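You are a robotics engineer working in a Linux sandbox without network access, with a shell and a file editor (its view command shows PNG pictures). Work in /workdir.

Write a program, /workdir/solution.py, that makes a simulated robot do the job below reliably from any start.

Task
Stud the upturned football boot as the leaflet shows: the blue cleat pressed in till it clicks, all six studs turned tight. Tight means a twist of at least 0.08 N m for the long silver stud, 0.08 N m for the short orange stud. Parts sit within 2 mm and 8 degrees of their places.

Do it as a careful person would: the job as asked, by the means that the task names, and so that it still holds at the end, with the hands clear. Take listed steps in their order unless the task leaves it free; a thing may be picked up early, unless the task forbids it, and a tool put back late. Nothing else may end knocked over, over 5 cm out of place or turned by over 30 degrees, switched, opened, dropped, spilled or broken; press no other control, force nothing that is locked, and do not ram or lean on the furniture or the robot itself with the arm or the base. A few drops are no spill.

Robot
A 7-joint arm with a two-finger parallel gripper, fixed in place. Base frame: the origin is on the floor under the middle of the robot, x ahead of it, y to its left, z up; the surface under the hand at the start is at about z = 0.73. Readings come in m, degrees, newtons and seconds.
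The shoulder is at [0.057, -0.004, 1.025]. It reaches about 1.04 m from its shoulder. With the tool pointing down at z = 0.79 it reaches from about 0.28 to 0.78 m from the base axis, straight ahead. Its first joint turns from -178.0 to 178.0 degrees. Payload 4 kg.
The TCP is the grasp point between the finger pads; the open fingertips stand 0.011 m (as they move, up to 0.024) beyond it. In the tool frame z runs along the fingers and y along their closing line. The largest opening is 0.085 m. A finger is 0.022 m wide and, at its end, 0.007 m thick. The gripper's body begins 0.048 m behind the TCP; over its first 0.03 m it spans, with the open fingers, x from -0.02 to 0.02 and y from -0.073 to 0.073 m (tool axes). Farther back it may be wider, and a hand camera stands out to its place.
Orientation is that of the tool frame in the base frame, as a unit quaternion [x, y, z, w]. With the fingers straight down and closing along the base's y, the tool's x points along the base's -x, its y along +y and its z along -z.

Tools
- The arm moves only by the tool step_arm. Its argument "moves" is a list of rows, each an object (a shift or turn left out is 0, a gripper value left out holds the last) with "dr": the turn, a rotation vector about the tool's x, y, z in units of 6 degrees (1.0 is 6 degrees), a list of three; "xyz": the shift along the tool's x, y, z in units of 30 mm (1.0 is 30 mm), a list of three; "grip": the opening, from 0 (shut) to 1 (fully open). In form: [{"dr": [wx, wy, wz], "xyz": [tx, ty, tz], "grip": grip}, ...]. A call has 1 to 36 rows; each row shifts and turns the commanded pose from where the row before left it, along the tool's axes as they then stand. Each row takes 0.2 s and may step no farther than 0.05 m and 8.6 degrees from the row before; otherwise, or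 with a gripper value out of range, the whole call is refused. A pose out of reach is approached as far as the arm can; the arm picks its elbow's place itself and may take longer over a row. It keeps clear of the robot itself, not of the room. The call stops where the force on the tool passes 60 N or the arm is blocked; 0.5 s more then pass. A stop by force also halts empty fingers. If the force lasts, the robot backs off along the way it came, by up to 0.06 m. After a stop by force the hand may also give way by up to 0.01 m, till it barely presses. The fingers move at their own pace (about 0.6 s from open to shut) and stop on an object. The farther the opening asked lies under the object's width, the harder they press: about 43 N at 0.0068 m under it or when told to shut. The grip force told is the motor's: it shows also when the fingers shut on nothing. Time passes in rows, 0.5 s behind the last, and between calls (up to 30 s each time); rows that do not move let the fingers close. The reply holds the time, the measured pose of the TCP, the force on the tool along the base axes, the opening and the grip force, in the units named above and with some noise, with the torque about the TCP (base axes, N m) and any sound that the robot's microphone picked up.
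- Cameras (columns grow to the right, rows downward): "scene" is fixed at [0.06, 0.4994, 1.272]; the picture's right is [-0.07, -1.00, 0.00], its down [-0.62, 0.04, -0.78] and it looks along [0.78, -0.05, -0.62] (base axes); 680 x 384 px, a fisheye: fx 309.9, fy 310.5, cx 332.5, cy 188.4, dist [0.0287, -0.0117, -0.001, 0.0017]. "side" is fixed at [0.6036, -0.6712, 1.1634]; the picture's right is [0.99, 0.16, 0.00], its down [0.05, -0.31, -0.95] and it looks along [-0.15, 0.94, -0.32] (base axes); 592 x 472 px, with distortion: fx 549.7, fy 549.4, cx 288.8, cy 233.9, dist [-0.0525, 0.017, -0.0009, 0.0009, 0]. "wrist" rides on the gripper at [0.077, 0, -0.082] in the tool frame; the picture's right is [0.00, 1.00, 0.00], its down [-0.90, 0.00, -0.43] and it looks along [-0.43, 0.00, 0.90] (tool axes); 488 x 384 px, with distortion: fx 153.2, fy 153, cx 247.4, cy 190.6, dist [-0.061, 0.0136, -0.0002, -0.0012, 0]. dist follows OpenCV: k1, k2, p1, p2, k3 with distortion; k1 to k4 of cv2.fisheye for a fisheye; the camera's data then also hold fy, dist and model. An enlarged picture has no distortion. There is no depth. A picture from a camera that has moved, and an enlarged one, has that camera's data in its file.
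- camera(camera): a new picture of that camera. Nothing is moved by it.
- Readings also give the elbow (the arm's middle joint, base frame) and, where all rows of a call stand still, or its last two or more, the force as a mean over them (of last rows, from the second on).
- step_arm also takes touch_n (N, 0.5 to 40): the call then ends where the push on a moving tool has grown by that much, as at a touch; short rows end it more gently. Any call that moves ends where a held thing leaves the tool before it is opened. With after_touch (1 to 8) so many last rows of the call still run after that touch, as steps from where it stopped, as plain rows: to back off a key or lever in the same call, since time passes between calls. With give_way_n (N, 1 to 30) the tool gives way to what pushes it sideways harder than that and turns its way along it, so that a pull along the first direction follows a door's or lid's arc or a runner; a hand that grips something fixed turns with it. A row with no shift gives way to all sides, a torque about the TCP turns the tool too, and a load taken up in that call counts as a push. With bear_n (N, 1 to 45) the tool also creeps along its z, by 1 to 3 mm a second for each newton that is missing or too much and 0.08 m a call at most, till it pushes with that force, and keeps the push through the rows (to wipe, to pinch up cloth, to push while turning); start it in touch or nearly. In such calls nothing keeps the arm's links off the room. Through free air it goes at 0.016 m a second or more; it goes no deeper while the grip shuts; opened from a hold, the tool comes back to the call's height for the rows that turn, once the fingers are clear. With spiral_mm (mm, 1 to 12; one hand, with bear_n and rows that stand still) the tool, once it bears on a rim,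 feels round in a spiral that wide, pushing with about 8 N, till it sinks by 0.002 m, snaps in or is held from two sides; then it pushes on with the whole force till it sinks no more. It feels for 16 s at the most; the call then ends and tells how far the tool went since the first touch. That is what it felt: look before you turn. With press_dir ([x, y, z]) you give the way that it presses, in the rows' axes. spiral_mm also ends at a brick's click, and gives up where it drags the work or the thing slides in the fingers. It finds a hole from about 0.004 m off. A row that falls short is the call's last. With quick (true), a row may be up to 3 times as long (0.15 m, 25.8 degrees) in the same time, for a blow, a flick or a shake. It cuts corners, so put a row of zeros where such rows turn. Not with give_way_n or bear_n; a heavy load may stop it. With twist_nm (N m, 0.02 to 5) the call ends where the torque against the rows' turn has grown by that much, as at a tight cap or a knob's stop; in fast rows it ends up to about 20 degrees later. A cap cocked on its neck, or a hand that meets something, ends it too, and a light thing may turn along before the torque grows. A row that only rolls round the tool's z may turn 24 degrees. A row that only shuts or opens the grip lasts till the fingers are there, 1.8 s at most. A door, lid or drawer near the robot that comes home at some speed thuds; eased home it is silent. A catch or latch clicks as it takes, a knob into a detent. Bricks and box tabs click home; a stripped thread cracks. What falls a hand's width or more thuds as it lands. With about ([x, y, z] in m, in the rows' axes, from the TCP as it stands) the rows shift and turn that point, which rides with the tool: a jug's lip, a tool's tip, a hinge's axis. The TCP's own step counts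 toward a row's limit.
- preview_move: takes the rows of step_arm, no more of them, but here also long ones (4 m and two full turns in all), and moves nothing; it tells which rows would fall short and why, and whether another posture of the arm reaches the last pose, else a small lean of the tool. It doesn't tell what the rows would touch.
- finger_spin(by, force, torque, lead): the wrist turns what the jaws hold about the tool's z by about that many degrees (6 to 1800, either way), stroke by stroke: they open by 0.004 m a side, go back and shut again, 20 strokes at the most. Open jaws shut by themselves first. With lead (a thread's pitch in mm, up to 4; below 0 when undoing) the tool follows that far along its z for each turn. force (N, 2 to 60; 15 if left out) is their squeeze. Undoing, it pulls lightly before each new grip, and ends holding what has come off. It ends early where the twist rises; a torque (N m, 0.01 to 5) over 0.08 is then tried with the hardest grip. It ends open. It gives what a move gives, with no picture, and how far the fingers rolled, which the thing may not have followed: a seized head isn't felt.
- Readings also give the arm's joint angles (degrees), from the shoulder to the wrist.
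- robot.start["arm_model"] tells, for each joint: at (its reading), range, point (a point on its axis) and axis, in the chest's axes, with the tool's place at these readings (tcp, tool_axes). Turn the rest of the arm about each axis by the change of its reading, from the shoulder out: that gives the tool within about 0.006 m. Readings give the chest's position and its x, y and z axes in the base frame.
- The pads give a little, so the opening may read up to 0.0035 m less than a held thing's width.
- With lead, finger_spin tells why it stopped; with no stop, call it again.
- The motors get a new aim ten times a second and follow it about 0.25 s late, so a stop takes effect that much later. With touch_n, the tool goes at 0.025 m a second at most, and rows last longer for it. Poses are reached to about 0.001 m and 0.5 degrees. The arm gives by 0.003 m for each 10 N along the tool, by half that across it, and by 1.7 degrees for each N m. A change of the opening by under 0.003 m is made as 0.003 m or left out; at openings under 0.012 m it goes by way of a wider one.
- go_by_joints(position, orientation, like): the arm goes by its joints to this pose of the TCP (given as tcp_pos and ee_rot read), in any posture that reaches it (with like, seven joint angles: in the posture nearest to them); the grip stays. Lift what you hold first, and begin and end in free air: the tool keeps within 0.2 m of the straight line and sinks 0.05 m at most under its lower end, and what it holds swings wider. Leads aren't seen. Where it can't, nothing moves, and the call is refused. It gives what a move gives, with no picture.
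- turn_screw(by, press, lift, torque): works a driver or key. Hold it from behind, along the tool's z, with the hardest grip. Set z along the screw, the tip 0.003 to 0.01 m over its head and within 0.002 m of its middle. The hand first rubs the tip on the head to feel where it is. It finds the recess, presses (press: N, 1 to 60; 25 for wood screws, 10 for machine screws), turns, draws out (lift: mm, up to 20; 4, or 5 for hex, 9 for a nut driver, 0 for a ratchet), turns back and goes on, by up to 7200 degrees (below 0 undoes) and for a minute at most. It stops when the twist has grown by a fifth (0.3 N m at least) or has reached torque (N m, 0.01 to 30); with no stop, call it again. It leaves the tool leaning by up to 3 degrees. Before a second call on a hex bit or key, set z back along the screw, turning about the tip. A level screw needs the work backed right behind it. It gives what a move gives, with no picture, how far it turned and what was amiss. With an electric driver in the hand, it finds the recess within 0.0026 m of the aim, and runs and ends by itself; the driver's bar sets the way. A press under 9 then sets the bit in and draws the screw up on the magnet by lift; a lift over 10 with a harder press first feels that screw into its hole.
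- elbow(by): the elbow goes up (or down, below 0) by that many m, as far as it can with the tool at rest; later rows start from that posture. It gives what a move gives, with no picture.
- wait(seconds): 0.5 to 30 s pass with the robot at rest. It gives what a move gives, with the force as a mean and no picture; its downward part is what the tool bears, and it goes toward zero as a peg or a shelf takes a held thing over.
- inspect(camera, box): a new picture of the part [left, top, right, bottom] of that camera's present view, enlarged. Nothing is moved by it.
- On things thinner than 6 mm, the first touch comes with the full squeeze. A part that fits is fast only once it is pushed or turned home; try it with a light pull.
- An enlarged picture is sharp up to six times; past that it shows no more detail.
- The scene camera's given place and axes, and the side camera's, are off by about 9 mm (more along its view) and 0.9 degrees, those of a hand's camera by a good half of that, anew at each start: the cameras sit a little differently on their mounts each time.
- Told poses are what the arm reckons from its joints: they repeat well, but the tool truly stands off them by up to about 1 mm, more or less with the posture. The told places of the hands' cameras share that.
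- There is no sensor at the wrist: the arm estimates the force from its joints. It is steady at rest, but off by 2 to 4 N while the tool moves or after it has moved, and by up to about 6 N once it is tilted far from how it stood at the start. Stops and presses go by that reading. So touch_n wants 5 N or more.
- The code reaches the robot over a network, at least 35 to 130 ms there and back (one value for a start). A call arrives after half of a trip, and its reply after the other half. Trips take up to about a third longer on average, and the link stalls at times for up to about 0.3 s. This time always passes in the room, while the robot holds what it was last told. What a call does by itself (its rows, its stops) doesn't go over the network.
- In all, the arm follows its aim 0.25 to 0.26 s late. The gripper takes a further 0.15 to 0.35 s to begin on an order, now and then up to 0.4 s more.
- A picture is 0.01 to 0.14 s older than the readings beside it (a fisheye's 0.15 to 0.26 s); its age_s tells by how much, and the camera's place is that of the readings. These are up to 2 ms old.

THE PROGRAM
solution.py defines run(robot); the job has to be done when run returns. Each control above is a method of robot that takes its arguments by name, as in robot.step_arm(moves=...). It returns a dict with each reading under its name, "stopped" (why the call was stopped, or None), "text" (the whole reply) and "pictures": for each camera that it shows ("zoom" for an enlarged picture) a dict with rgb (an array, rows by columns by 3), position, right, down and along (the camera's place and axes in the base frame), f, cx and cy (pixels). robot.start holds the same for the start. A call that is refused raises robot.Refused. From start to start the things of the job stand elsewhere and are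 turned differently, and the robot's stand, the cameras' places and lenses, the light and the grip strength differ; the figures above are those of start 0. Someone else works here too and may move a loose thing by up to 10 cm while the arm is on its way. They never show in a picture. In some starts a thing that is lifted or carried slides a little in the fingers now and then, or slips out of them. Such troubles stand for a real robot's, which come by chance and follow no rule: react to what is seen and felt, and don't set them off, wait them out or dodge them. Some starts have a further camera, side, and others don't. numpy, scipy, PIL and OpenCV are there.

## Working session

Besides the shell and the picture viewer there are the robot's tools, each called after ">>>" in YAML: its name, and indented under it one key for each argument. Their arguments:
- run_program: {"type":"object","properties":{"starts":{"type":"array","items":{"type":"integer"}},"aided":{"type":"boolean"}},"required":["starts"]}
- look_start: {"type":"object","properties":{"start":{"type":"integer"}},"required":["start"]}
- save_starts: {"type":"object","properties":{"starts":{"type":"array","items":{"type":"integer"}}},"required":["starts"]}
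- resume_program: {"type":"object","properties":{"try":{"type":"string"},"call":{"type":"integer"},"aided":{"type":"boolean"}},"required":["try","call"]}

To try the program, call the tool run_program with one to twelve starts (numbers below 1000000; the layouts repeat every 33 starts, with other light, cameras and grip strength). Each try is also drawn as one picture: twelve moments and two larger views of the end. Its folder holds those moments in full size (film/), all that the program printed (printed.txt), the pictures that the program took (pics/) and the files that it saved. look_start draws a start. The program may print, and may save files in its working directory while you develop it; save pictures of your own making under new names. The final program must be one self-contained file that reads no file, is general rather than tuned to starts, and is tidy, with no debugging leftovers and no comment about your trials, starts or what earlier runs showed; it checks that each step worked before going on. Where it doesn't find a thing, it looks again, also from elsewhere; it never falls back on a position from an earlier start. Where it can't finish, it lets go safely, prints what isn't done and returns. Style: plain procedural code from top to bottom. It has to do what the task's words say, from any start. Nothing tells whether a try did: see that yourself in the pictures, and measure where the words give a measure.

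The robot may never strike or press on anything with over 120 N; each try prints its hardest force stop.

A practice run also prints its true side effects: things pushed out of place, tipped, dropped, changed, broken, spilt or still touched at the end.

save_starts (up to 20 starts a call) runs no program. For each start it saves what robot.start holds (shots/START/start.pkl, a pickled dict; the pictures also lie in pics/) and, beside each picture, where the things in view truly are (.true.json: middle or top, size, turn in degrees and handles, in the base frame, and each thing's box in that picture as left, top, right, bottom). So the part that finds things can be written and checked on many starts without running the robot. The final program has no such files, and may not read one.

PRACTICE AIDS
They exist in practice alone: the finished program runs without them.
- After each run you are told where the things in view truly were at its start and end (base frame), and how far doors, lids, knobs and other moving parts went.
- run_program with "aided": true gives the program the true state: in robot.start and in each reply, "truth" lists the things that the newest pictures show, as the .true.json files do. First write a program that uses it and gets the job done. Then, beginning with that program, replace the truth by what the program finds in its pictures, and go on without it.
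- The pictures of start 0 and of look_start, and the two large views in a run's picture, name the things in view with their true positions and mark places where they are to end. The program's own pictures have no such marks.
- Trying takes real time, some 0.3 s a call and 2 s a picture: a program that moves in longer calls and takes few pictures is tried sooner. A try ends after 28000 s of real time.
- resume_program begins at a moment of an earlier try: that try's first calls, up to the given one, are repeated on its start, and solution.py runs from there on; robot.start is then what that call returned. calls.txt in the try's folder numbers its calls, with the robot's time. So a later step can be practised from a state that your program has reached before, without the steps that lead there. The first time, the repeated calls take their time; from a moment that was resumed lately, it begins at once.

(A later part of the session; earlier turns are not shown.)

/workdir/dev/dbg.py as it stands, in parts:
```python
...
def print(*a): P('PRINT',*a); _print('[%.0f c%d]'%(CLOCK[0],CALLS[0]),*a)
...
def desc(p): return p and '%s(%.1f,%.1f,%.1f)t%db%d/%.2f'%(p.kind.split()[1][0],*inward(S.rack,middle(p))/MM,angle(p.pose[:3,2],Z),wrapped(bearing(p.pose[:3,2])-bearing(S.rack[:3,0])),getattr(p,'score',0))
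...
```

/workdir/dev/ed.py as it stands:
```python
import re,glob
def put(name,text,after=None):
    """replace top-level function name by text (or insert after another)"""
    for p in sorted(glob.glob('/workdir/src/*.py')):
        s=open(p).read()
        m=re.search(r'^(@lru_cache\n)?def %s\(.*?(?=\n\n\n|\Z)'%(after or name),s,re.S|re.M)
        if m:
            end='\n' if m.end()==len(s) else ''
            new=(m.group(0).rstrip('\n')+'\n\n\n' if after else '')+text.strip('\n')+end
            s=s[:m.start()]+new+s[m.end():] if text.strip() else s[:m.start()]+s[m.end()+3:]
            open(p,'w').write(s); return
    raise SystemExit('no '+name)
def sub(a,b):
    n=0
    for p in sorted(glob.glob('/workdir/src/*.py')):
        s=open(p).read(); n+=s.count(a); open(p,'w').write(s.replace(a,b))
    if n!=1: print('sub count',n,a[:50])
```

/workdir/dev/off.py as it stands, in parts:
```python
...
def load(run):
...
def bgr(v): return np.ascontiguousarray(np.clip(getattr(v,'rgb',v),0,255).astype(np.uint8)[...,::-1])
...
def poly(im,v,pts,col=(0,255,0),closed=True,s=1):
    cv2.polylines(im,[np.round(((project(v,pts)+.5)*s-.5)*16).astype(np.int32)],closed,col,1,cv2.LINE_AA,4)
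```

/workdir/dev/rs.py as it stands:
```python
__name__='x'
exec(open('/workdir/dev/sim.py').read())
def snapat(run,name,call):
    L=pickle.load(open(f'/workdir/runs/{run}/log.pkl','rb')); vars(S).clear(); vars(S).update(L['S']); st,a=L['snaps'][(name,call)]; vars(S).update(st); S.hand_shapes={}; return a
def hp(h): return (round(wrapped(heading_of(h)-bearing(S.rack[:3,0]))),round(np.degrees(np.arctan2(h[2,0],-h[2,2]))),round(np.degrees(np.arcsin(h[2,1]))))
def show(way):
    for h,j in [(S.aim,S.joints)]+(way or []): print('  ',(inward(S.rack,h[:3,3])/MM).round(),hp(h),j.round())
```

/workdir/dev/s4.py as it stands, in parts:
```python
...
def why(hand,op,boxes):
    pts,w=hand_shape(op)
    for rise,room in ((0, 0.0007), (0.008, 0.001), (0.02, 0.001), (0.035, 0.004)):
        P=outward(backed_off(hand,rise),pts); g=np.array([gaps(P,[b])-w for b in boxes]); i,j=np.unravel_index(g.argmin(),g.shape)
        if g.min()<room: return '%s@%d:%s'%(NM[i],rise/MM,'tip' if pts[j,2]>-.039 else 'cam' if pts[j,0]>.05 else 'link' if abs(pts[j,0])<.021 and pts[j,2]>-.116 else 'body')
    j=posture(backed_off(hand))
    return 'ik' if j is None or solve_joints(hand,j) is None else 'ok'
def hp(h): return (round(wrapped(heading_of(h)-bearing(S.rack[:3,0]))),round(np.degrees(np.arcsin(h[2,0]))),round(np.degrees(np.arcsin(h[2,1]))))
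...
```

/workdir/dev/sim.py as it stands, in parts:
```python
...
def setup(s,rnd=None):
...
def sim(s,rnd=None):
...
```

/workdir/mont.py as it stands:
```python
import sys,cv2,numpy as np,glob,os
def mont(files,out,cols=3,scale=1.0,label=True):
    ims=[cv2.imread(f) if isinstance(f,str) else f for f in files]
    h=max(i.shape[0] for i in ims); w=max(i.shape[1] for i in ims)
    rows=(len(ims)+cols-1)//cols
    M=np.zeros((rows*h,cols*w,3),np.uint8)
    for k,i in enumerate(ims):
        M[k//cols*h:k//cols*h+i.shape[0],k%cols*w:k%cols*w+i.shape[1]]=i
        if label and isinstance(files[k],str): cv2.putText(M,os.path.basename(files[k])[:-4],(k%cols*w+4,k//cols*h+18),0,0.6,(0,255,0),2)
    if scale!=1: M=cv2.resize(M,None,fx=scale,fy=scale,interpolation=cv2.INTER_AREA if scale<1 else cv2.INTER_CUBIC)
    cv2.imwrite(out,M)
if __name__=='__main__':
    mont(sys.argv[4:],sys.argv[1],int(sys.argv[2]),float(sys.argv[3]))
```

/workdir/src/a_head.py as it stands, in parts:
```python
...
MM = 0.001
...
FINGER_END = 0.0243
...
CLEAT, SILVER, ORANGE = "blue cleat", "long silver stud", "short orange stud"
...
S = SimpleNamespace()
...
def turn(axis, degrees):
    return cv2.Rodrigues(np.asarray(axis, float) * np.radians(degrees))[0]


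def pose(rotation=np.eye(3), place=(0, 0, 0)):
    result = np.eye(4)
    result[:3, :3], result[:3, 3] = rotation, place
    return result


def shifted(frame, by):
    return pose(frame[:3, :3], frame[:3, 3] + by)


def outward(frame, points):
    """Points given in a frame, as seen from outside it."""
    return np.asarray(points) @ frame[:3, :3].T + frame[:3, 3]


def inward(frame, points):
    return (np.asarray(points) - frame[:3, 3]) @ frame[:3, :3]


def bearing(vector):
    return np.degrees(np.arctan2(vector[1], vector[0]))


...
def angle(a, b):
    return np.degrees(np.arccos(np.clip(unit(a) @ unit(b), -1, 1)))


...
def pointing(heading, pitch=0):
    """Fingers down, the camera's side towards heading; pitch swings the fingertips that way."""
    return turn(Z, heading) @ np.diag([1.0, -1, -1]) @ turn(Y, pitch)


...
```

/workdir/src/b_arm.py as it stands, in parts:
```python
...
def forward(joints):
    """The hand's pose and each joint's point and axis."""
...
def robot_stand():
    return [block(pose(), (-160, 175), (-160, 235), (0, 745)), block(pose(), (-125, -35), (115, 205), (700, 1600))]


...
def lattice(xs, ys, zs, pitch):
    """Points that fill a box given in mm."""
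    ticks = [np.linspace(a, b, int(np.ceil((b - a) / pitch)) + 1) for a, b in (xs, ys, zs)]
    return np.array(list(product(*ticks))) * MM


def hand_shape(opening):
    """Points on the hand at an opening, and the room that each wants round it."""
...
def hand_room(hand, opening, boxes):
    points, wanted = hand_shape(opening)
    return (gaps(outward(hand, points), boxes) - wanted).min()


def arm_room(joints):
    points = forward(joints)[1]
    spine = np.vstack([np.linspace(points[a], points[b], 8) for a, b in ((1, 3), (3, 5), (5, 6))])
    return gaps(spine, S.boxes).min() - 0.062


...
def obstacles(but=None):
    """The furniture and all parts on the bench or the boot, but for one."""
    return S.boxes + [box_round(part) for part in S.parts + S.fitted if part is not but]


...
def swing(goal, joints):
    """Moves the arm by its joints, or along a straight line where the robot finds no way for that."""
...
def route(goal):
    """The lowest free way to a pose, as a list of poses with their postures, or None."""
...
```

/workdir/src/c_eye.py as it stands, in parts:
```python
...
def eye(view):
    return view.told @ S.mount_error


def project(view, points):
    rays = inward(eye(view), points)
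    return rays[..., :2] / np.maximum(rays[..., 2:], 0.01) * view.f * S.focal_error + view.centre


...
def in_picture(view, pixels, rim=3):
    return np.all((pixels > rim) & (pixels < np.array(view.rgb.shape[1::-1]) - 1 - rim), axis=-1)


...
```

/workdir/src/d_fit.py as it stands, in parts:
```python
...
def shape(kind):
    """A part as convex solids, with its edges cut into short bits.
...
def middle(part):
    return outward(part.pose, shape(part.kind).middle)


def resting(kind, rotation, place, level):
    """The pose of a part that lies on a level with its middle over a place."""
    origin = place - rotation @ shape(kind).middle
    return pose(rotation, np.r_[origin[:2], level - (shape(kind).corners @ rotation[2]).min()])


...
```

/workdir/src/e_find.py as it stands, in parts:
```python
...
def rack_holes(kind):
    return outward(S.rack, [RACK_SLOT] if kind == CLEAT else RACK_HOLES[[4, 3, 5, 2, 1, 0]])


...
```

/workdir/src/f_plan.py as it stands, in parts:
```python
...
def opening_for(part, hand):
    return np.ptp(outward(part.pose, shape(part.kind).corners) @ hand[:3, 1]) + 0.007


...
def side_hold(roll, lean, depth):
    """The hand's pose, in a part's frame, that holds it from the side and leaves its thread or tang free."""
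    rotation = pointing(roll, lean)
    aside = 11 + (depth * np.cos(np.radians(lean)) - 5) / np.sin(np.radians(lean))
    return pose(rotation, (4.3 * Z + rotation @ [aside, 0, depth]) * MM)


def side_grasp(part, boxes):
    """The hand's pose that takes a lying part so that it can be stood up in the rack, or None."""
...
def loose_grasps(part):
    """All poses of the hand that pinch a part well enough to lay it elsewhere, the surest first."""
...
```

View /workdir/v/a.png

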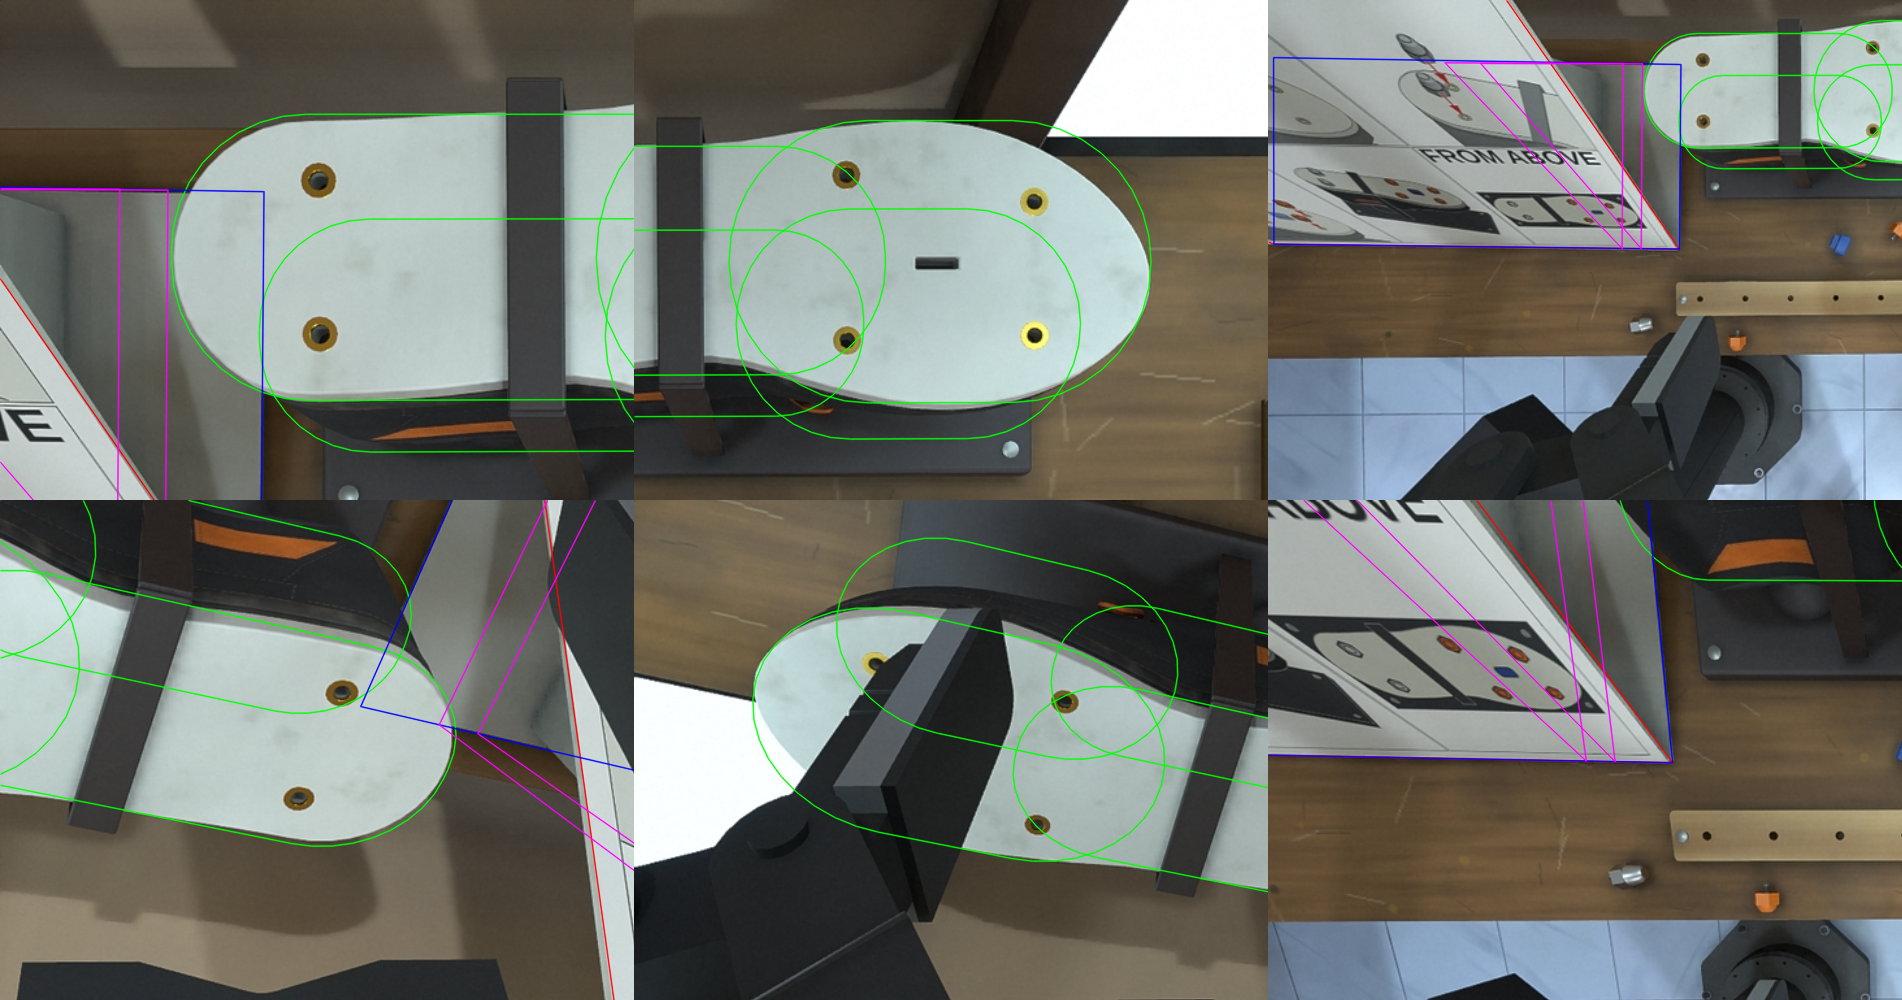

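```bash
cd /workdir && cat > /tmp/e2.py <<'EOF'
import sys; sys.path.insert(0,'/workdir/dev')
from ed import put,sub
put('block','''
def block(frame, xs, ys, zs, rounding=0):
    """A box given by its spans in a frame, in mm: its own frame, its half sizes and the radius of its upright edges."""
    spans = np.array([xs, ys, zs]) * MM
    return frame @ pose(place=spans.mean(1)), np.ptp(spans, axis=1) / 2, rounding * MM
''')
put('supports','''
def supports():
    """Boxes on whose tops a part can lie, the bench first."""
    return [block(S.rack, (-660, 800), (-61, 280), (-76, -16)),
            block(S.rack, (-162, 162), (-17.5, 17.5), (-30, 0)),
            block(S.boot, (-135, 135), (-55, 55), (-150, -123)),                    # the plate under the boot
            block(S.boot, (-134, 50), (-40, 40), (-123, 0), 38),                    # heel and last
            block(S.boot, (-20, 134), (-51, 50), (-75, 0), 49)]                     # forefoot
''')
put('furniture','''
def furniture():
    """Boxes round the bench and all that stands on and near it."""
    if S.leaflet is None:
        leaflet = [block(S.rack, (-650, -130), (-60, 265), (-20, 260))]
    else:
        leaflet = [block(S.leaflet, (-430, 3), (-4, 8), (-3, 310)),                 # sheet
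                   block(S.leaflet, (-430, -70), (0, 170), (0, 310)),               # brace
                   block(S.leaflet @ pose(turn(X, LEAFLET_LEAN)), (-430, 2), (0, 195), (-20, 2))]
    return supports() + robot_stand() + leaflet + [
        block(S.boot, (-40, -22), (-46, 53), (-123, 5)),                            # strap
        block(S.rack, (-900, 900), (265, 400), (-60, 900)),                         # wall
        block(S.rack, (258, 322), (5, 150), (-30, 12)),                             # block of heel tips
        block(S.rack, (345, 600), (5, 265), (-30, 160)),                            # shoes on their stand
        block(S.rack, (-1200, -650), (-90, 280), (-700, 1200))]                     # shelves
''')
put('gaps','''
def gaps(points, boxes):
    """Each point's distance from the nearest box; below 0 inside one."""
    def beyond(a, b):
        return np.hypot(np.maximum(a, 0), np.maximum(b, 0)) + np.minimum(np.maximum(a, b), 0)

    points, nearest = np.transpose(points), 1.0
    for frame, half, rounding in boxes:
        x, y, z = np.abs(frame[:3, :3].T @ (points - frame[:3, 3:])) - half[:, None]
        nearest = np.minimum(nearest, beyond(beyond(x + rounding, y + rounding) - rounding, z))
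    return nearest
''')
sub("np.ptp(shape(part.kind).corners, axis=0) / 2\n","np.ptp(shape(part.kind).corners, axis=0) / 2, 0.002\n")
sub("    for frame, half in boxes:\n        planes","    for frame, half, _ in boxes:\n        planes")
sub("for frame, half in supports():","for frame, half, _ in supports():")
sub("gaps(points, S.boxes[1:6])","gaps(points, S.boxes[1:5])")
sub("turn(X, -29)","turn(X, -LEAFLET_LEAN)")
sub("FINGER_END = 0.0243\n","FINGER_END = 0.0243\nLEAFLET_LEAN = 29\n")
put('free_spots','''
def free_spots(part, boxes):
    """Places on the bench with room round them, best those a little behind the rack."""
    places = outward(S.rack, lattice((-130, 220), (-6, 84), (-8, -8), 5))
    room = np.minimum(gaps(places, boxes[1:]), 0.026)
    merit = room - 0.01 * np.linalg.norm(places - middle(part), axis=1) - 0.1 * np.abs(inward(S.rack, places)[:, 1] - 0.04)
    spots = []
    for index in np.argsort(-merit):
        if room[index] > 0.02 and all(np.linalg.norm(places[index] - spot) > 0.033 for spot in spots):
            spots.append(places[index])
    return spots[:12]
''')
EOF
python3 /tmp/e2.py; sed -i "s/^NM=.*/NM='bench rack plate heel fore ped mast sheet brace foot strap wall tips shoes shelf'.split()+['part']*9/" dev/s4.py
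python3 - <<'EOF'
import numpy as np,timeit
a=np.random.rand(1500);b=np.random.rand(1500)
print(timeit.timeit(lambda:np.hypot(a,b),number=10000)*100,timeit.timeit(lambda:np.sqrt(a*a+b*b),number=10000)*100)
EOF
time OMP_NUM_THREADS=1 python3 dev/sim.py "range(33)" | cut -c1-260
```

```text
19.578684400039492 5.970902400076739
0 LS/0 LS/0' LS/0 LLLLLL FAIL loop o(180,39)t90b-70 want o(180,39)t90b-70 o(148,88)t90b58 o(19,85)t180b-111 o(-62,78)t90b164 35s
1 S/0  FAIL way to rack s(-229,-35)t90b-66 want s(-229,-35)t90b-66 s(-171,-24)t90b-121 6s
2 S/10 LS/0' NNNNNN FAIL loop o(145,44)t90b-70 want s(-137,43)t90b31 39s
3 LS/0 S/0' LS/0  FAIL way to rack o(-183,-38)t90b109 want o(-183,-38)t90b109 o(200,67)t90b26 o(17,-49)t90b-26 o(-63,-35)t90b-12 13s
4 S/0 LS/0' LS/0 LS/0' LLLLLL FAIL loop o(179,39)t90b-70 want o(179,39)t90b-70 o(-14,75)t90b179 o(50,45)t122b119 29s
5 NLLLLL FAIL loop c(25,44)t90b90 want c(25,44)t90b90 47s
6 LS/0  FAIL way to rack s(-203,-24)t90b9 want s(-203,-24)t90b9 s(147,44)t90b132 10s
7 S/0 S/0' LS/0 S/0' LLLLLL FAIL loop o(179,38)t90b-70 want o(179,38)t90b-70 o(86,75)t90b141 o(18,30)t90b-19 29s
8 NLS/0 S/0' S/0 S/0' S/0 LLLLLL FAIL loop o(179,39)t90b-70 want o(179,39)t90b-70 o(-200,-14)t90b120 29s
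9 NS/0 S/0' S/0 S/0' S/0 LLLLLL FAIL loop o(180,39)t90b-70 want o(180,39)t90b-70 o(-3,-33)t90b66 27s
10 LS/0 LS/0' LS/0 S/0' S/0 LS/0' LS/0  36s
11 LS/10 S/0' S/0 S/0' LLLLLL FAIL loop o(180,38)t90b-70 want o(180,38)t90b-70 o(54,60)t90b-127 o(-100,-30)t90b146 20s
12 LS/0 S/0' LS/0 S/0' S/0 LS/15' LS/0  28s
13 LS/10 S/0' S/0 S/25' S/0 LS/20' LLLLLL FAIL loop o(180,39)t90b-70 want o(180,39)t90b-70 33s
14 NS/15  FAIL there is no room for the hand over the place of the long silver stud c(138,0)t0b45 want c(138,0)t0b45 6s
15 NLS/0 S/0' LS/0 S/0' LS/0 LS/0' LS/0  44s
16 LS/0 S/0' LS/0 S/0' S/0 LS/0' LLLLLL FAIL loop o(179,38)t90b-70 want o(179,38)t90b-70 40s
17 S/0 S/0' LS/0 S/0' LS/0 LLLLLL FAIL loop o(179,38)t90b-70 want o(179,38)t90b-70 o(79,67)t90b-57 28s
18 LS/10 S/0' LS/0 LS/25' LLLLLL FAIL loop o(180,39)t90b-70 want o(180,39)t90b-70 o(94,70)t90b54 o(-149,96)t90b-17 34s
19 LS/0 LS/25' LS/15' S/25' LS/0 LS/0' LS/0  46s
20 LS/0 S/0' NNNNNN FAIL loop o(145,44)t90b-70 want s(-138,90)t104b74 40s
21 NLLS/10 S/0'  FAIL way to rack s(185,40)t90b-165 want s(185,40)t90b-165 25s
22 NS/0 S/0' LS/0  FAIL way to rack o(199,39)t90b-70 want o(199,39)t90b-70 o(-15,-32)t90b-84 o(-93,36)t90b-177 o(38,58)t90b163 23s
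23 NS/0  FAIL way to rack s(-188,-3)t90b156 want s(-135,88)t90b25 s(-188,-3)t90b156 9s
24 L FAIL way to rack c(179,39)t90b0 want c(179,39)t90b0 7s
25 S/10 LS/25' LS/0 S/25' LS/0 LLLLLL FAIL loop o(180,38)t90b-70 want o(180,38)t90b-70 o(-37,30)t90b162 36s
26 NLS/0 LS/0' LS/0 S/0' S/0 S/0 LLLLLL FAIL loop o(179,38)t90b-70 want o(179,38)t90b-70 40s
27 NNNNNN FAIL loop o(180,39)t90b-109 want c(182,166)t90b-35 15s
28 LS/0 LS/0' NLS/0 S/0' S/0 S/10' S/0  37s
29 NLS/10 LS/0' LS/0 S/25' LLLLLL FAIL loop o(180,39)t90b-70 want o(180,39)t90b-70 o(-143,-34)t90b-144 o(-107,-25)t123b-74 32s
30 LS/0 LS/0' L FAIL way to rack s(34,44)t90b-70 want s(34,44)t90b-70 21s
31 NLS/0 LS/30' LS/0' S/0' S/0 LLLLLL FAIL loop o(180,38)t90b-70 want o(180,38)t90b-70 o(68,68)t90b-81 38s
32 NNNNNN FAIL loop o(144,43)t90b-109 want c(-155,45)t90b-32 42s
real	8m2.862s
user	15m33.349s
sys	0m0.272s
```

```bash
cd /workdir && cat > /tmp/e3.py <<'EOF'
import sys; sys.path.insert(0,'/workdir/dev')
from ed import put,sub
put('swing_is_clear','''
def swing_is_clear(first, last, boxes):
    """Whether the way between two postures is free, and keeps a carried part over the bench."""
    front = min(-0.025, inward(S.rack, forward(first)[0][:3, 3])[1] - 0.015)
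    for joints in np.linspace(first, last, int(np.abs((last - first) * [3, 3, 2, 3, 1, 2, 1]).max() / 5) + 3)[1:]:
        hand = forward(joints)[0]
        if hand_room(hand, S.width, boxes) < 0.002 or arm_room(joints) < 0:
            return False
        if S.held is not None:
            place = outward(hand, middle(S.held))
            if gaps([place], boxes)[0] < 0.017 or inward(S.rack, place)[1] < front:
                return False
    return True
''')
put('travel','''
def sweep(goal, first, last):
    """Swings from one posture to another, in legs so short that the tool neither sags nor strays far."""
    tool = np.array([outward(forward(joints)[0], -FINGER_END * Z) for joints in np.linspace(first, last, 9)])
    line = np.linspace(tool[0], tool[-1], 9)
    if tool[:, 2].min() > line[:, 2].min() - 0.025 and np.linalg.norm(tool - line, axis=1).max() < 0.1:
        return swing(goal, last)
    halfway = (first + last) / 2
    sweep(forward(halfway)[0], first, halfway)
    sweep(goal, halfway, last)


def travel(goal):
    """Goes to a pose round the obstacles; tells whether there was a way."""
    way = route(goal)
    for leg in way or []:
        sweep(*leg)
    return way is not None
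''')
sub("way.append((stop, following))","way.append((stop, joints, following))")
sub("as a list of poses with their postures, or None","as legs that each hold a pose, the posture before and the one there; or None")
sub("return np.hypot(np.maximum(a, 0), np.maximum(b, 0)) +","return np.sqrt(np.maximum(a, 0) ** 2 + np.maximum(b, 0) ** 2) +")
EOF
python3 /tmp/e3.py; sed -i 's/for h,j in \[(S.aim,S.joints)\]+/for h,_,j in [(S.aim,0,S.joints)]+/' dev/rs.py
cat > dev/s5.py <<'EOF'
exec(open('/workdir/dev/s4.py').read())
for s in (0,11):
    print(sim(s)[:200]); part=S.parts[0]; B=obstacles(part)
    for sp in free_spots(part,B):
        print('  ',(inward(S.rack,sp)[:2]/MM).round(),[why(resting(part.kind,S.rack[:3,:3]@turn(Z,b)@turn(Y,90)@turn(Z,90),sp,.73)@side_hold(270,90,4),.025,B) for b in (-110,-90,-70,-45,0,45,90)])
EOF
OMP_NUM_THREADS=1 python3 dev/s5.py
```

```text
0 LS/0 LS/0' LS/0 LLLLLL FAIL loop o(180,39)t90b-70 want o(180,39)t90b-70 o(148,88)t90b58 o(19,85)t180b-111 o(-62,78)t90b164 33s
   [180.  39.] ['ok', 'ok', 'rack@0:tip', 'ok', 'ok', 'ok', 'ok']
   [215.  39.] ['ok', 'ok', 'ok', 'ok', 'ok', 'ok', 'ok']
   [145.  44.] ['ok', 'ok', 'ok', 'rack@0:tip', 'ok', 'ok', 'fore@0:cam']
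   [110.  44.] ['ok', 'ok', 'ok', 'rack@0:tip', 'fore@0:link', 'fore@0:link', 'fore@0:cam']
   [75. 44.] ['ok', 'ok', 'ok', 'rack@0:tip', 'fore@0:link', 'fore@0:link', 'fore@0:cam']
   [40. 44.] ['ok', 'ok', 'ok', 'rack@0:tip', 'fore@0:link', 'fore@0:cam', 'fore@0:cam']
   [ 5. 44.] ['ok', 'ok', 'ok', 'rack@0:tip', 'fore@0:link', 'fore@0:cam', 'fore@0:cam']
   [-30.  44.] ['ok', 'ok', 'ok', 'rack@0:tip', 'strap@0:link', 'fore@0:cam', 'heel@0:cam']
   [-70.  44.] ['ok', 'ok', 'ok', 'rack@0:tip', 'part@0:tip', 'heel@0:cam', 'heel@0:cam']
   [195.  69.] ['ok', 'ok', 'ok', 'ok', 'ok', 'ok', 'ok']
   [-105.   44.] ['ok', 'ok', 'ok', 'rack@0:tip', 'ok', 'heel@0:cam', 'heel@0:cam']
   [195.   9.] ['ok', 'ok', 'ok', 'ok', 'ok', 'ok', 'ok']
11 LS/10 S/0' S/0 S/0' LLLLLL FAIL loop o(180,38)t90b-70 want o(180,38)t90b-70 o(54,60)t90b-127 o(-100,-30)t90b146 20s
   [180.  39.] ['ok', 'ok', 'rack@0:tip', 'ok', 'ok', 'ok', 'ok']
   [215.  39.] ['ok', 'ok', 'ok', 'ok', 'ok', 'ok', 'ok']
   [145.  44.] ['ok', 'ok', 'ok', 'rack@0:tip', 'ok', 'ok', 'fore@0:cam']
   [110.  44.] ['ok', 'ok', 'ok', 'rack@0:tip', 'fore@0:link', 'fore@0:link', 'fore@0:cam']
   [15. 44.] ['ok', 'ok', 'ok', 'rack@0:tip', 'fore@0:link', 'fore@0:cam', 'fore@0:cam']
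   [-20.  44.] ['ok', 'ok', 'ok', 'rack@0:tip', 'strap@0:link', 'fore@0:cam', 'heel@0:cam']
   [-55.  44.] ['ik', 'ok', 'ok', 'rack@0:tip', 'strap@0:link', 'fore@0:cam', 'heel@0:cam']
   [-90.  44.] ['ik', 'ok', 'ok', 'rack@0:tip', 'ok', 'heel@0:cam', 'heel@0:cam']
   [195.  69.] ['ok', 'ok', 'ok', 'ok', 'ok', 'ok', 'ok']
   [195.   9.] ['ok', 'ok', 'ok', 'ok', 'ok', 'ok', 'ok']
   [-125.   44.] ['ik', 'ok', 'ok', 'rack@0:tip', 'ok', 'heel@0:cam', 'heel@0:cam']
   [160.  74.] ['fore@35:link', 'ok', 'fore@35:body', 'ok', 'ok', 'fore@0:link', 'ok']
```

```bash
cd /workdir && cat > /tmp/e4.py <<'EOF'
import sys; sys.path.insert(0,'/workdir/dev')
from ed import put,sub
sub("np.array([-70, -90, -110, -45, 0, 45, 90, 135, 180])","np.array([-80, -100, -65, -115, -45, 0, 45, 90, 135, 180])")
sub('''        return all(side_grasp(SimpleNamespace(kind=part.kind, pose=resting(
            part.kind, turn(Z, direction + off) @ turn(Y, tilt) @ turn(Z, roll), spot, level)), boxes) is not None
            for off in (-6, 6))
''','''        poses = [resting(part.kind, turn(Z, direction + off) @ turn(Y, tilt) @ turn(Z, roll), spot + aside * S.rack[:3, 1], level)
                 for off, aside in ((0, 0), (-6, -0.0015), (6, -0.0015), (0, 0.0015))]
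        return all(side_grasp(SimpleNamespace(kind=part.kind, pose=lying), boxes) is not None for lying in poses)
''')
EOF
python3 /tmp/e4.py; cat > dev/s5.py <<'EOF'
exec(open('/workdir/dev/s4.py').read())
for s,u,v in ((2,-137,43),(18,-149,96),(20,-138,90),(23,-135,88),(32,-155,45),(27,182,166),(5,26,67)):
    setup(s); part=min(S.parts,key=lambda p:np.linalg.norm(inward(S.rack,middle(p))[:2]/MM-[u,v])); B=obstacles(part)
    R=[(why(h,opening_for(part,h),B),h) for h in loose_grasps(part)]
    print(s,'leaf',(inward(S.rack,S.leaflet[:3,3])/MM).round(),round(bearing(S.leaflet[:3,0])-bearing(S.rack[:3,0])),'robot',(inward(S.rack,S.arm.shoulder)/MM).round(),[desc(p) for p in S.parts],collections.Counter(r for r,_ in R).most_common(12),[hp(h) for r,h in R if r=='ok'][:8],[hp(h) for r,h in R if r=='ik'][:5])
    if part.kind==CLEAT:
      for yaw in (0,180):
        for lean in (90,82,74,60,45): print('   ',yaw,lean,[why(shifted(pose(S.rack[:3,:3]@turn(Z,yaw),rack_holes(CLEAT)[0]),.004*Z)@side_hold(roll,lean,4),.032,S.boxes) for roll in (90,0)],end='')
      print()
EOF
OMP_NUM_THREADS=1 python3 dev/s5.py
```

```text
2 leaf [-187.  -44.  -14.] -4 robot [-323. -426.  279.] ['c(219,41)t90b95', 's(-63,-26)t90b-39', 's(-137,43)t90b31', 'o(67,40)t90b98', 'o(45,0)t0b90', 'o(115,66)t90b35', 'o(-66,91)t90b146'] [('sheet@0:body', 171), ('sheet@0:cam', 109), ('heel@0:cam', 73), ('sheet@0:link', 67), ('rack@0:tip', 50), ('brace@0:cam', 40), ('heel@0:body', 33), ('brace@0:body', 27), ('strap@0:cam', 6), ('heel@0:link', 5), ('wall@0:body', 3), ('rack@0:body', 2)] [] []
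18 leaf [-179.   78.  -14.] 0 robot [-334. -442.  279.] ['c(-10,41)t90b126', 's(-217,-19)t90b-54', 's(152,77)t90b112', 'o(206,55)t90b-11', 'o(32,-26)t90b-140', 'o(94,70)t90b54', 'o(-149,96)t90b-17'] [('heel@0:link', 195), ('heel@0:body', 100), ('heel@0:cam', 95), ('sheet@0:link', 63), ('sheet@0:cam', 36), ('sheet@0:body', 33), ('sheet@0:tip', 26), ('brace@0:cam', 17), ('plate@0:tip', 17), ('brace@0:body', 16), ('wall@0:body', 14), ('rack@0:body', 4)] [] []
20 leaf [-182.   51.  -14.] -5 robot [-335. -295.  279.] ['c(-31,63)t90b151', 's(-229,20)t90b-67', 's(-138,90)t104b74', 'o(18,90)t90b129', 'o(223,-35)t90b179', 'o(110,35)t90b18', 'o(211,62)t90b10'] [('heel@0:link', 209), ('heel@0:cam', 120), ('heel@0:body', 116), ('sheet@0:link', 74), ('sheet@0:body', 55), ('sheet@0:cam', 32), ('brace@0:cam', 23), ('brace@0:body', 23), ('sheet@0:tip', 22), ('wall@0:body', 16), ('heel@0:tip', 16), ('plate@0:tip', 8)] [] []
23 leaf [-182.   45.  -14.] -1 robot [-287. -293.  279.] ['c(183,59)t90b82', 's(-135,88)t90b25', 's(-188,-3)t90b156', 'o(-91,58)t90b-108', 'o(205,-49)t90b155', 'o(129,44)t90b97', 'o(115,-36)t90b-144'] [('heel@0:link', 197), ('heel@0:cam', 101), ('heel@0:body', 97), ('sheet@0:link', 69), ('sheet@0:body', 22), ('brace@0:body', 18), ('sheet@0:cam', 17), ('brace@0:cam', 15), ('wall@0:body', 13), ('plate@0:tip', 10), ('sheet@0:tip', 10), ('heel@0:tip', 9)] [] [(-155, 0, 15)]
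32 leaf [-173.   69.  -14.] 358 robot [ 216. -491.  279.] ['c(-155,45)t90b-32', 's(-149,85)t90b52', 's(-85,48)t90b36', 'o(29,84)t90b56', 'o(88,72)t90b-145', 'o(-174,7)t90b-24', 'o(2,84)t90b47'] [('sheet@0:tip', 55), ('rack@0:tip', 51), ('sheet@0:link', 46), ('ok', 41), ('sheet@0:cam', 38), ('heel@0:cam', 35), ('part@0:tip', 26), ('sheet@0:body', 18), ('heel@0:body', 15), ('ik', 10), ('brace@0:cam', 7), ('brace@0:body', 7)] [(-77, 0, 0), (-122, 0, 0), (58, 15, 0), (-122, -15, 0), (-77, 0, 0), (-77, 0, 0), (-92, 0, 0), (-32, -15, 0)] [(-47, 0, 0), (-47, 0, 0), (-47, -15, 0), (-62, 0, 0), (-47, -15, 0)]
    0 90 ['ped@35:body', 'bench@0:body']    0 82 ['ik', 'bench@0:body']    0 74 ['ik', 'rack@0:body']    0 60 ['ik', 'ok']    0 45 ['ik', 'ok']    180 90 ['fore@0:cam', 'shoes@0:body']    180 82 ['fore@0:body', 'shoes@0:body']    180 74 ['fore@0:body', 'shoes@0:body']    180 60 ['fore@0:body', 'shoes@0:body']    180 45 ['fore@0:body', 'shoes@0:body']
27 leaf [-182.   81.  -14.] 4 robot [ 213. -487.  279.] ['c(182,166)t90b-35', 's(-118,-43)t90b123', 's(-218,-11)t90b-43', 'o(-104,75)t90b-107', 'o(-24,58)t90b12', 'o(-65,-31)t90b-106', 'o(-57,35)t90b139'] [('fore@0:link', 110), ('fore@0:cam', 64), ('fore@0:body', 61), ('wall@0:body', 43), ('wall@0:cam', 34), ('ok', 28), ('shoes@0:body', 10), ('shoes@0:cam', 4), ('fore@35:link', 2), ('heel@0:body', 2), ('fore@35:cam', 1), ('tips@0:body', 1)] [(-35, -15, 0), (-35, -15, 0), (-35, -15, 0), (10, -15, 0), (145, 30, 0), (10, -15, 0), (-20, -15, 0), (130, 15, 0)] []
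    0 90 ['ped@35:body', 'bench@0:body']    0 82 ['ik', 'bench@0:body']    0 74 ['ik', 'rack@0:body']    0 60 ['ik', 'ok']    0 45 ['ik', 'ok']    180 90 ['fore@0:cam', 'shoes@0:body']    180 82 ['fore@0:body', 'shoes@0:body']    180 74 ['fore@0:body', 'shoes@0:body']    180 60 ['fore@0:body', 'shoes@0:body']    180 45 ['fore@0:body', 'shoes@0:body']
5 leaf [-160.   42.  -14.] -1 robot [-434. -342.  279.] ['c(26,67)t90b97', 's(134,-24)t90b20', 's(52,-33)t90b123', 'o(-202,-30)t90b-104', 'o(-75,-37)t90b-136', 'o(-105,74)t90b165', 'o(-15,-41)t90b-169'] [('fore@0:link', 127), ('fore@0:body', 72), ('fore@0:cam', 65), ('heel@0:cam', 32), ('heel@0:link', 16), ('ok', 14), ('heel@0:body', 12), ('wall@0:body', 6), ('rack@0:body', 6), ('strap@0:link', 5), ('part@0:body', 4), ('ik', 1)] [(-83, -30, 0), (97, 45, 0), (-128, -30, 0), (-98, -30, 0), (-68, -30, 0), (52, 45, 0), (142, 45, 0), (112, 45, 0)] [(-143, -30, 0)]
    0 90 ['ok', 'bench@0:body']    0 82 ['ok', 'bench@0:body']    0 74 ['ok', 'rack@0:body']    0 60 ['ok', 'ok']    0 45 ['ok', 'ok']    180 90 ['fore@0:cam', 'shoes@0:body']    180 82 ['fore@0:body', 'shoes@0:body']    180 74 ['fore@0:body', 'shoes@0:body']    180 60 ['fore@0:body', 'shoes@0:body']    180 45 ['fore@0:body', 'shoes@0:body']
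```

```bash
cd /workdir && cat > dev/s6.py <<'EOF'
exec(open('/workdir/dev/s4.py').read())
def grasps(part):
    corners, options = outward(part.pose, shape(part.kind).corners), []
    tilt = angle(part.pose[:3, 2], Z)
    first = bearing(part.pose[:3, 2 if 10 < tilt < 170 else 0])
    for yaw, lean, pitch in product(range(0, 360, 10), range(-30,31,6), range(-40,70,8)):
        rotation = pointing(first + yaw) @ turn(X, lean) @ turn(Y, pitch)
        local = corners @ rotation
        contacts = np.array([local[np.abs(local[:, 1] - side) < 0.0005].mean(0)
                             for side in (local[:, 1].min(), local[:, 1].max())])
        skew = np.linalg.norm((contacts[1] - contacts[0])[[0, 2]]) / np.ptp(local[:, 1])
        points, wanted = hand_shape(opening_for(part, pose(rotation)))
        lowest = (points @ rotation[2] - wanted).min()
        for aside in (0, -0.0075, 0.0075):
            centre = rotation @ (contacts.mean(0) + aside * X)
            depth = min(0.002, (centre[2] + lowest - corners[:, 2].min() - 0.001) / -rotation[2, 2])
            if depth > 0.0015:
                options.append((pose(rotation, centre + depth * rotation[:, 2]),(yaw,lean,pitch,aside*1000,round(float(skew),2))))
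    return options
for s,u,v in ((2,-137,43),(18,-149,96),(20,-138,90),(23,-135,88),(32,-149,85)):
    setup(s); part=min(S.parts,key=lambda p:np.linalg.norm(inward(S.rack,middle(p))[:2]/MM-[u,v])); B=obstacles(part)
    R=sorted([(hand_room(h,opening_for(part,h),B[1:]),i,h,d) for i,(h,d) in enumerate(grasps(part))],reverse=True)
    print(s,desc(part),len(R),sum(r[0]>.001 for r in R),sum(r[0]>-.002 for r in R))
    for r,_,h,d in R[:8]: print('   %.1f'%(r/MM),d,hp(h),why(h,opening_for(part,h),B))
EOF
OMP_NUM_THREADS=1 python3 dev/s6.py
```

```text
2 s(-137,43)t90b31 2466 41 126
   7.5 (220, -6, 0, 0, 0.24) (-109, 0, 6) sheet@20:link
   7.0 (220, -6, 0, -7.5, 0.24) (-109, 0, 6) sheet@35:link
   6.0 (210, -6, 0, -7.5, 0.4) (-119, 0, 6) sheet@35:link
   5.4 (210, -6, 0, 0, 0.4) (-119, 0, 6) sheet@35:link
   5.0 (100, 6, 32, 7.5, 0.04) (131, 32, -6) ok
   5.0 (280, -6, -32, -7.5, 0.04) (-49, -32, 6) ok
   4.8 (100, 6, 24, 7.5, 0.04) (131, 24, -6) ok
   4.8 (280, -6, -24, -7.5, 0.04) (-49, -24, 6) ok
18 o(-149,96)t90b-17 2594 2 16
   1.1 (20, 12, 0, 0, 0.23) (3, 0, -12) sheet@35:tip
   1.1 (200, -12, 0, 0, 0.23) (-177, 0, 12) sheet@35:tip
   -0.4 (200, -12, -8, -7.5, 0.23) (-177, -8, 12) heel@0:tip
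   -0.4 (20, 12, 8, 7.5, 0.23) (3, 8, -12) heel@0:tip
   -0.7 (20, 6, 0, 0, 0.14) (3, 0, -6) heel@0:tip
   -0.7 (200, -6, 0, 0, 0.14) (-177, 0, 6) heel@0:tip
   -1.1 (110, 6, 48, 7.5, 0.11) (93, 48, -6) sheet@0:tip
   -1.2 (210, -12, 0, -7.5, 0.23) (-167, 0, 12) heel@0:tip
20 s(-138,90)t104b74 2978 2 28
   1.5 (290, 12, 0, -7.5, 0.34) (4, 0, -12) sheet@35:link
   1.5 (110, -12, 0, 7.5, 0.34) (-176, 0, 12) sheet@35:link
   0.2 (20, 0, 56, 7.5, 0.13) (94, 56, 0) rack@0:body
   -0.2 (290, 6, 0, -7.5, 0.26) (4, 0, -6) heel@0:link
   -0.2 (110, -6, 0, 7.5, 0.26) (-176, 0, 6) heel@0:link
   -0.6 (120, -12, 0, 0, 0.43) (-166, 0, 12) plate@0:tip
   -0.6 (50, -6, 48, 7.5, 0.49) (124, 48, 6) plate@0:tip
   -0.8 (50, -6, 40, 7.5, 0.49) (124, 40, 6) plate@0:tip
23 s(-135,88)t90b25 2466 4 38
   2.6 (170, -12, 0, 7.5, 0.35) (-165, 0, 12) ok
   2.6 (170, -6, 0, 7.5, 0.29) (-165, 0, 6) sheet@35:link
   2.5 (90, -6, 48, 7.5, 0.01) (115, 48, 6) ok
   1.0 (80, 6, 48, 7.5, 0.04) (105, 48, -6) ok
   0.2 (90, 0, 48, 7.5, 0.0) (115, 48, 0) plate@0:tip
   0.1 (90, 0, 40, 7.5, 0.0) (115, 40, 0) plate@0:tip
   0.1 (270, 0, -40, -7.5, 0.0) (-65, -40, 0) plate@0:tip
   -0.1 (350, 12, 8, 7.5, 0.35) (15, 8, -12) plate@0:tip
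32 s(-149,85)t90b52 2466 0 8
   -0.7 (320, 12, 0, 7.5, 0.28) (12, 0, -12) plate@0:tip
   -0.7 (140, -12, 0, -7.5, 0.28) (-168, 0, 12) plate@0:tip
   -1.6 (90, 0, 56, 7.5, 0.0) (142, 56, 0) sheet@0:tip
   -1.8 (290, 12, 8, 7.5, 0.2) (-18, 8, -12) heel@0:link
   -1.9 (90, -6, 56, 7.5, 0.01) (142, 56, 6) sheet@0:tip
   -1.9 (250, 6, -8, 7.5, 0.16) (-58, -8, -6) part@0:tip
   -1.9 (310, 12, 0, 7.5, 0.46) (2, 0, -12) heel@0:link
   -1.9 (130, -12, 0, -7.5, 0.46) (-178, 0, 12) heel@0:link
```

```bash
cd /workdir && cat > dev/o3.py <<'EOF'
exec(open('/workdir/dev/off.py').read())
def rr(xs,ys,r,z):
    P=[]
    for cx,cy,a0 in ((xs[1]-r,ys[1]-r,0),(xs[0]+r,ys[1]-r,90),(xs[0]+r,ys[0]+r,180),(xs[1]-r,ys[0]+r,270)):
        P+=[[cx+r*np.cos(np.radians(a)),cy+r*np.sin(np.radians(a)),z] for a in range(a0,a0+91,10)]
    return outward(S.boot,np.array(P)*MM)
ims=[]
for run in ('019_start6','019_start1'):
  V=load(run); C=[]
  for v in V:
    c=inward(S.rack,eye(v)[:3,3])/MM
    if in_picture(v,project(v,outward(S.boot,[-.1,-.03,-.09])),30): C.append((np.degrees(np.arctan2(c[2]-27,158-c[1])),v.id,c))
  for a,i,c in sorted(C,key=lambda c:c[0])[:9:3]:
    v=V[i]; print(run,i,a,c); im=cv2.resize(bgr(255*(v.rgb/255)**.55),None,fx=1.3,fy=1.3)
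    for z in (-80,): poly(im,v,rr((-134,40),(-40,40),38,z),s=1.3)
    poly(im,v,rr((-115,-55),(-30,30),30,-123),(0,0,255),s=1.3); poly(im,v,rr((-135,135),(-55,55),3,-123),(255,0,0),s=1.3)
    ims.append(im)
mont(ims,'v/a.png',3)
EOF
python3 dev/o3.py; python3 -c "
import cv2,numpy as np,sys
sys.path.insert(0,'.')
from mont import mont
ims=[]
for s,b in ((18,(290,210,500,380)),(27,(0,0,592,472)),(19,(0,0,592,472))):
    a=cv2.imread(f'shots/{s}/pics/000_side.png')[b[1]:b[3],b[0]:b[2]]; ims.append(cv2.resize((255*(a/255)**.5).astype(np.uint8),(630,500),interpolation=cv2.INTER_CUBIC))
mont(ims,'v/b.png',3)
"
```

```text
019_start6 133 54.349806305953855 [ -1.21 -15.15 268.41]
019_start6 47 54.49672514551653 [ -0.81 -14.43 268.7 ]
019_start6 149 54.52728630717302 [ -0.81 -13.82 268.13]
019_start1 270 54.76727743006779 [ -0.2  -12.79 268.81]
019_start1 88 54.81045486402328 [ -0.85 -12.44 268.71]
019_start1 68 54.83124384675209 [ -1.7  -12.16 268.5 ]
```

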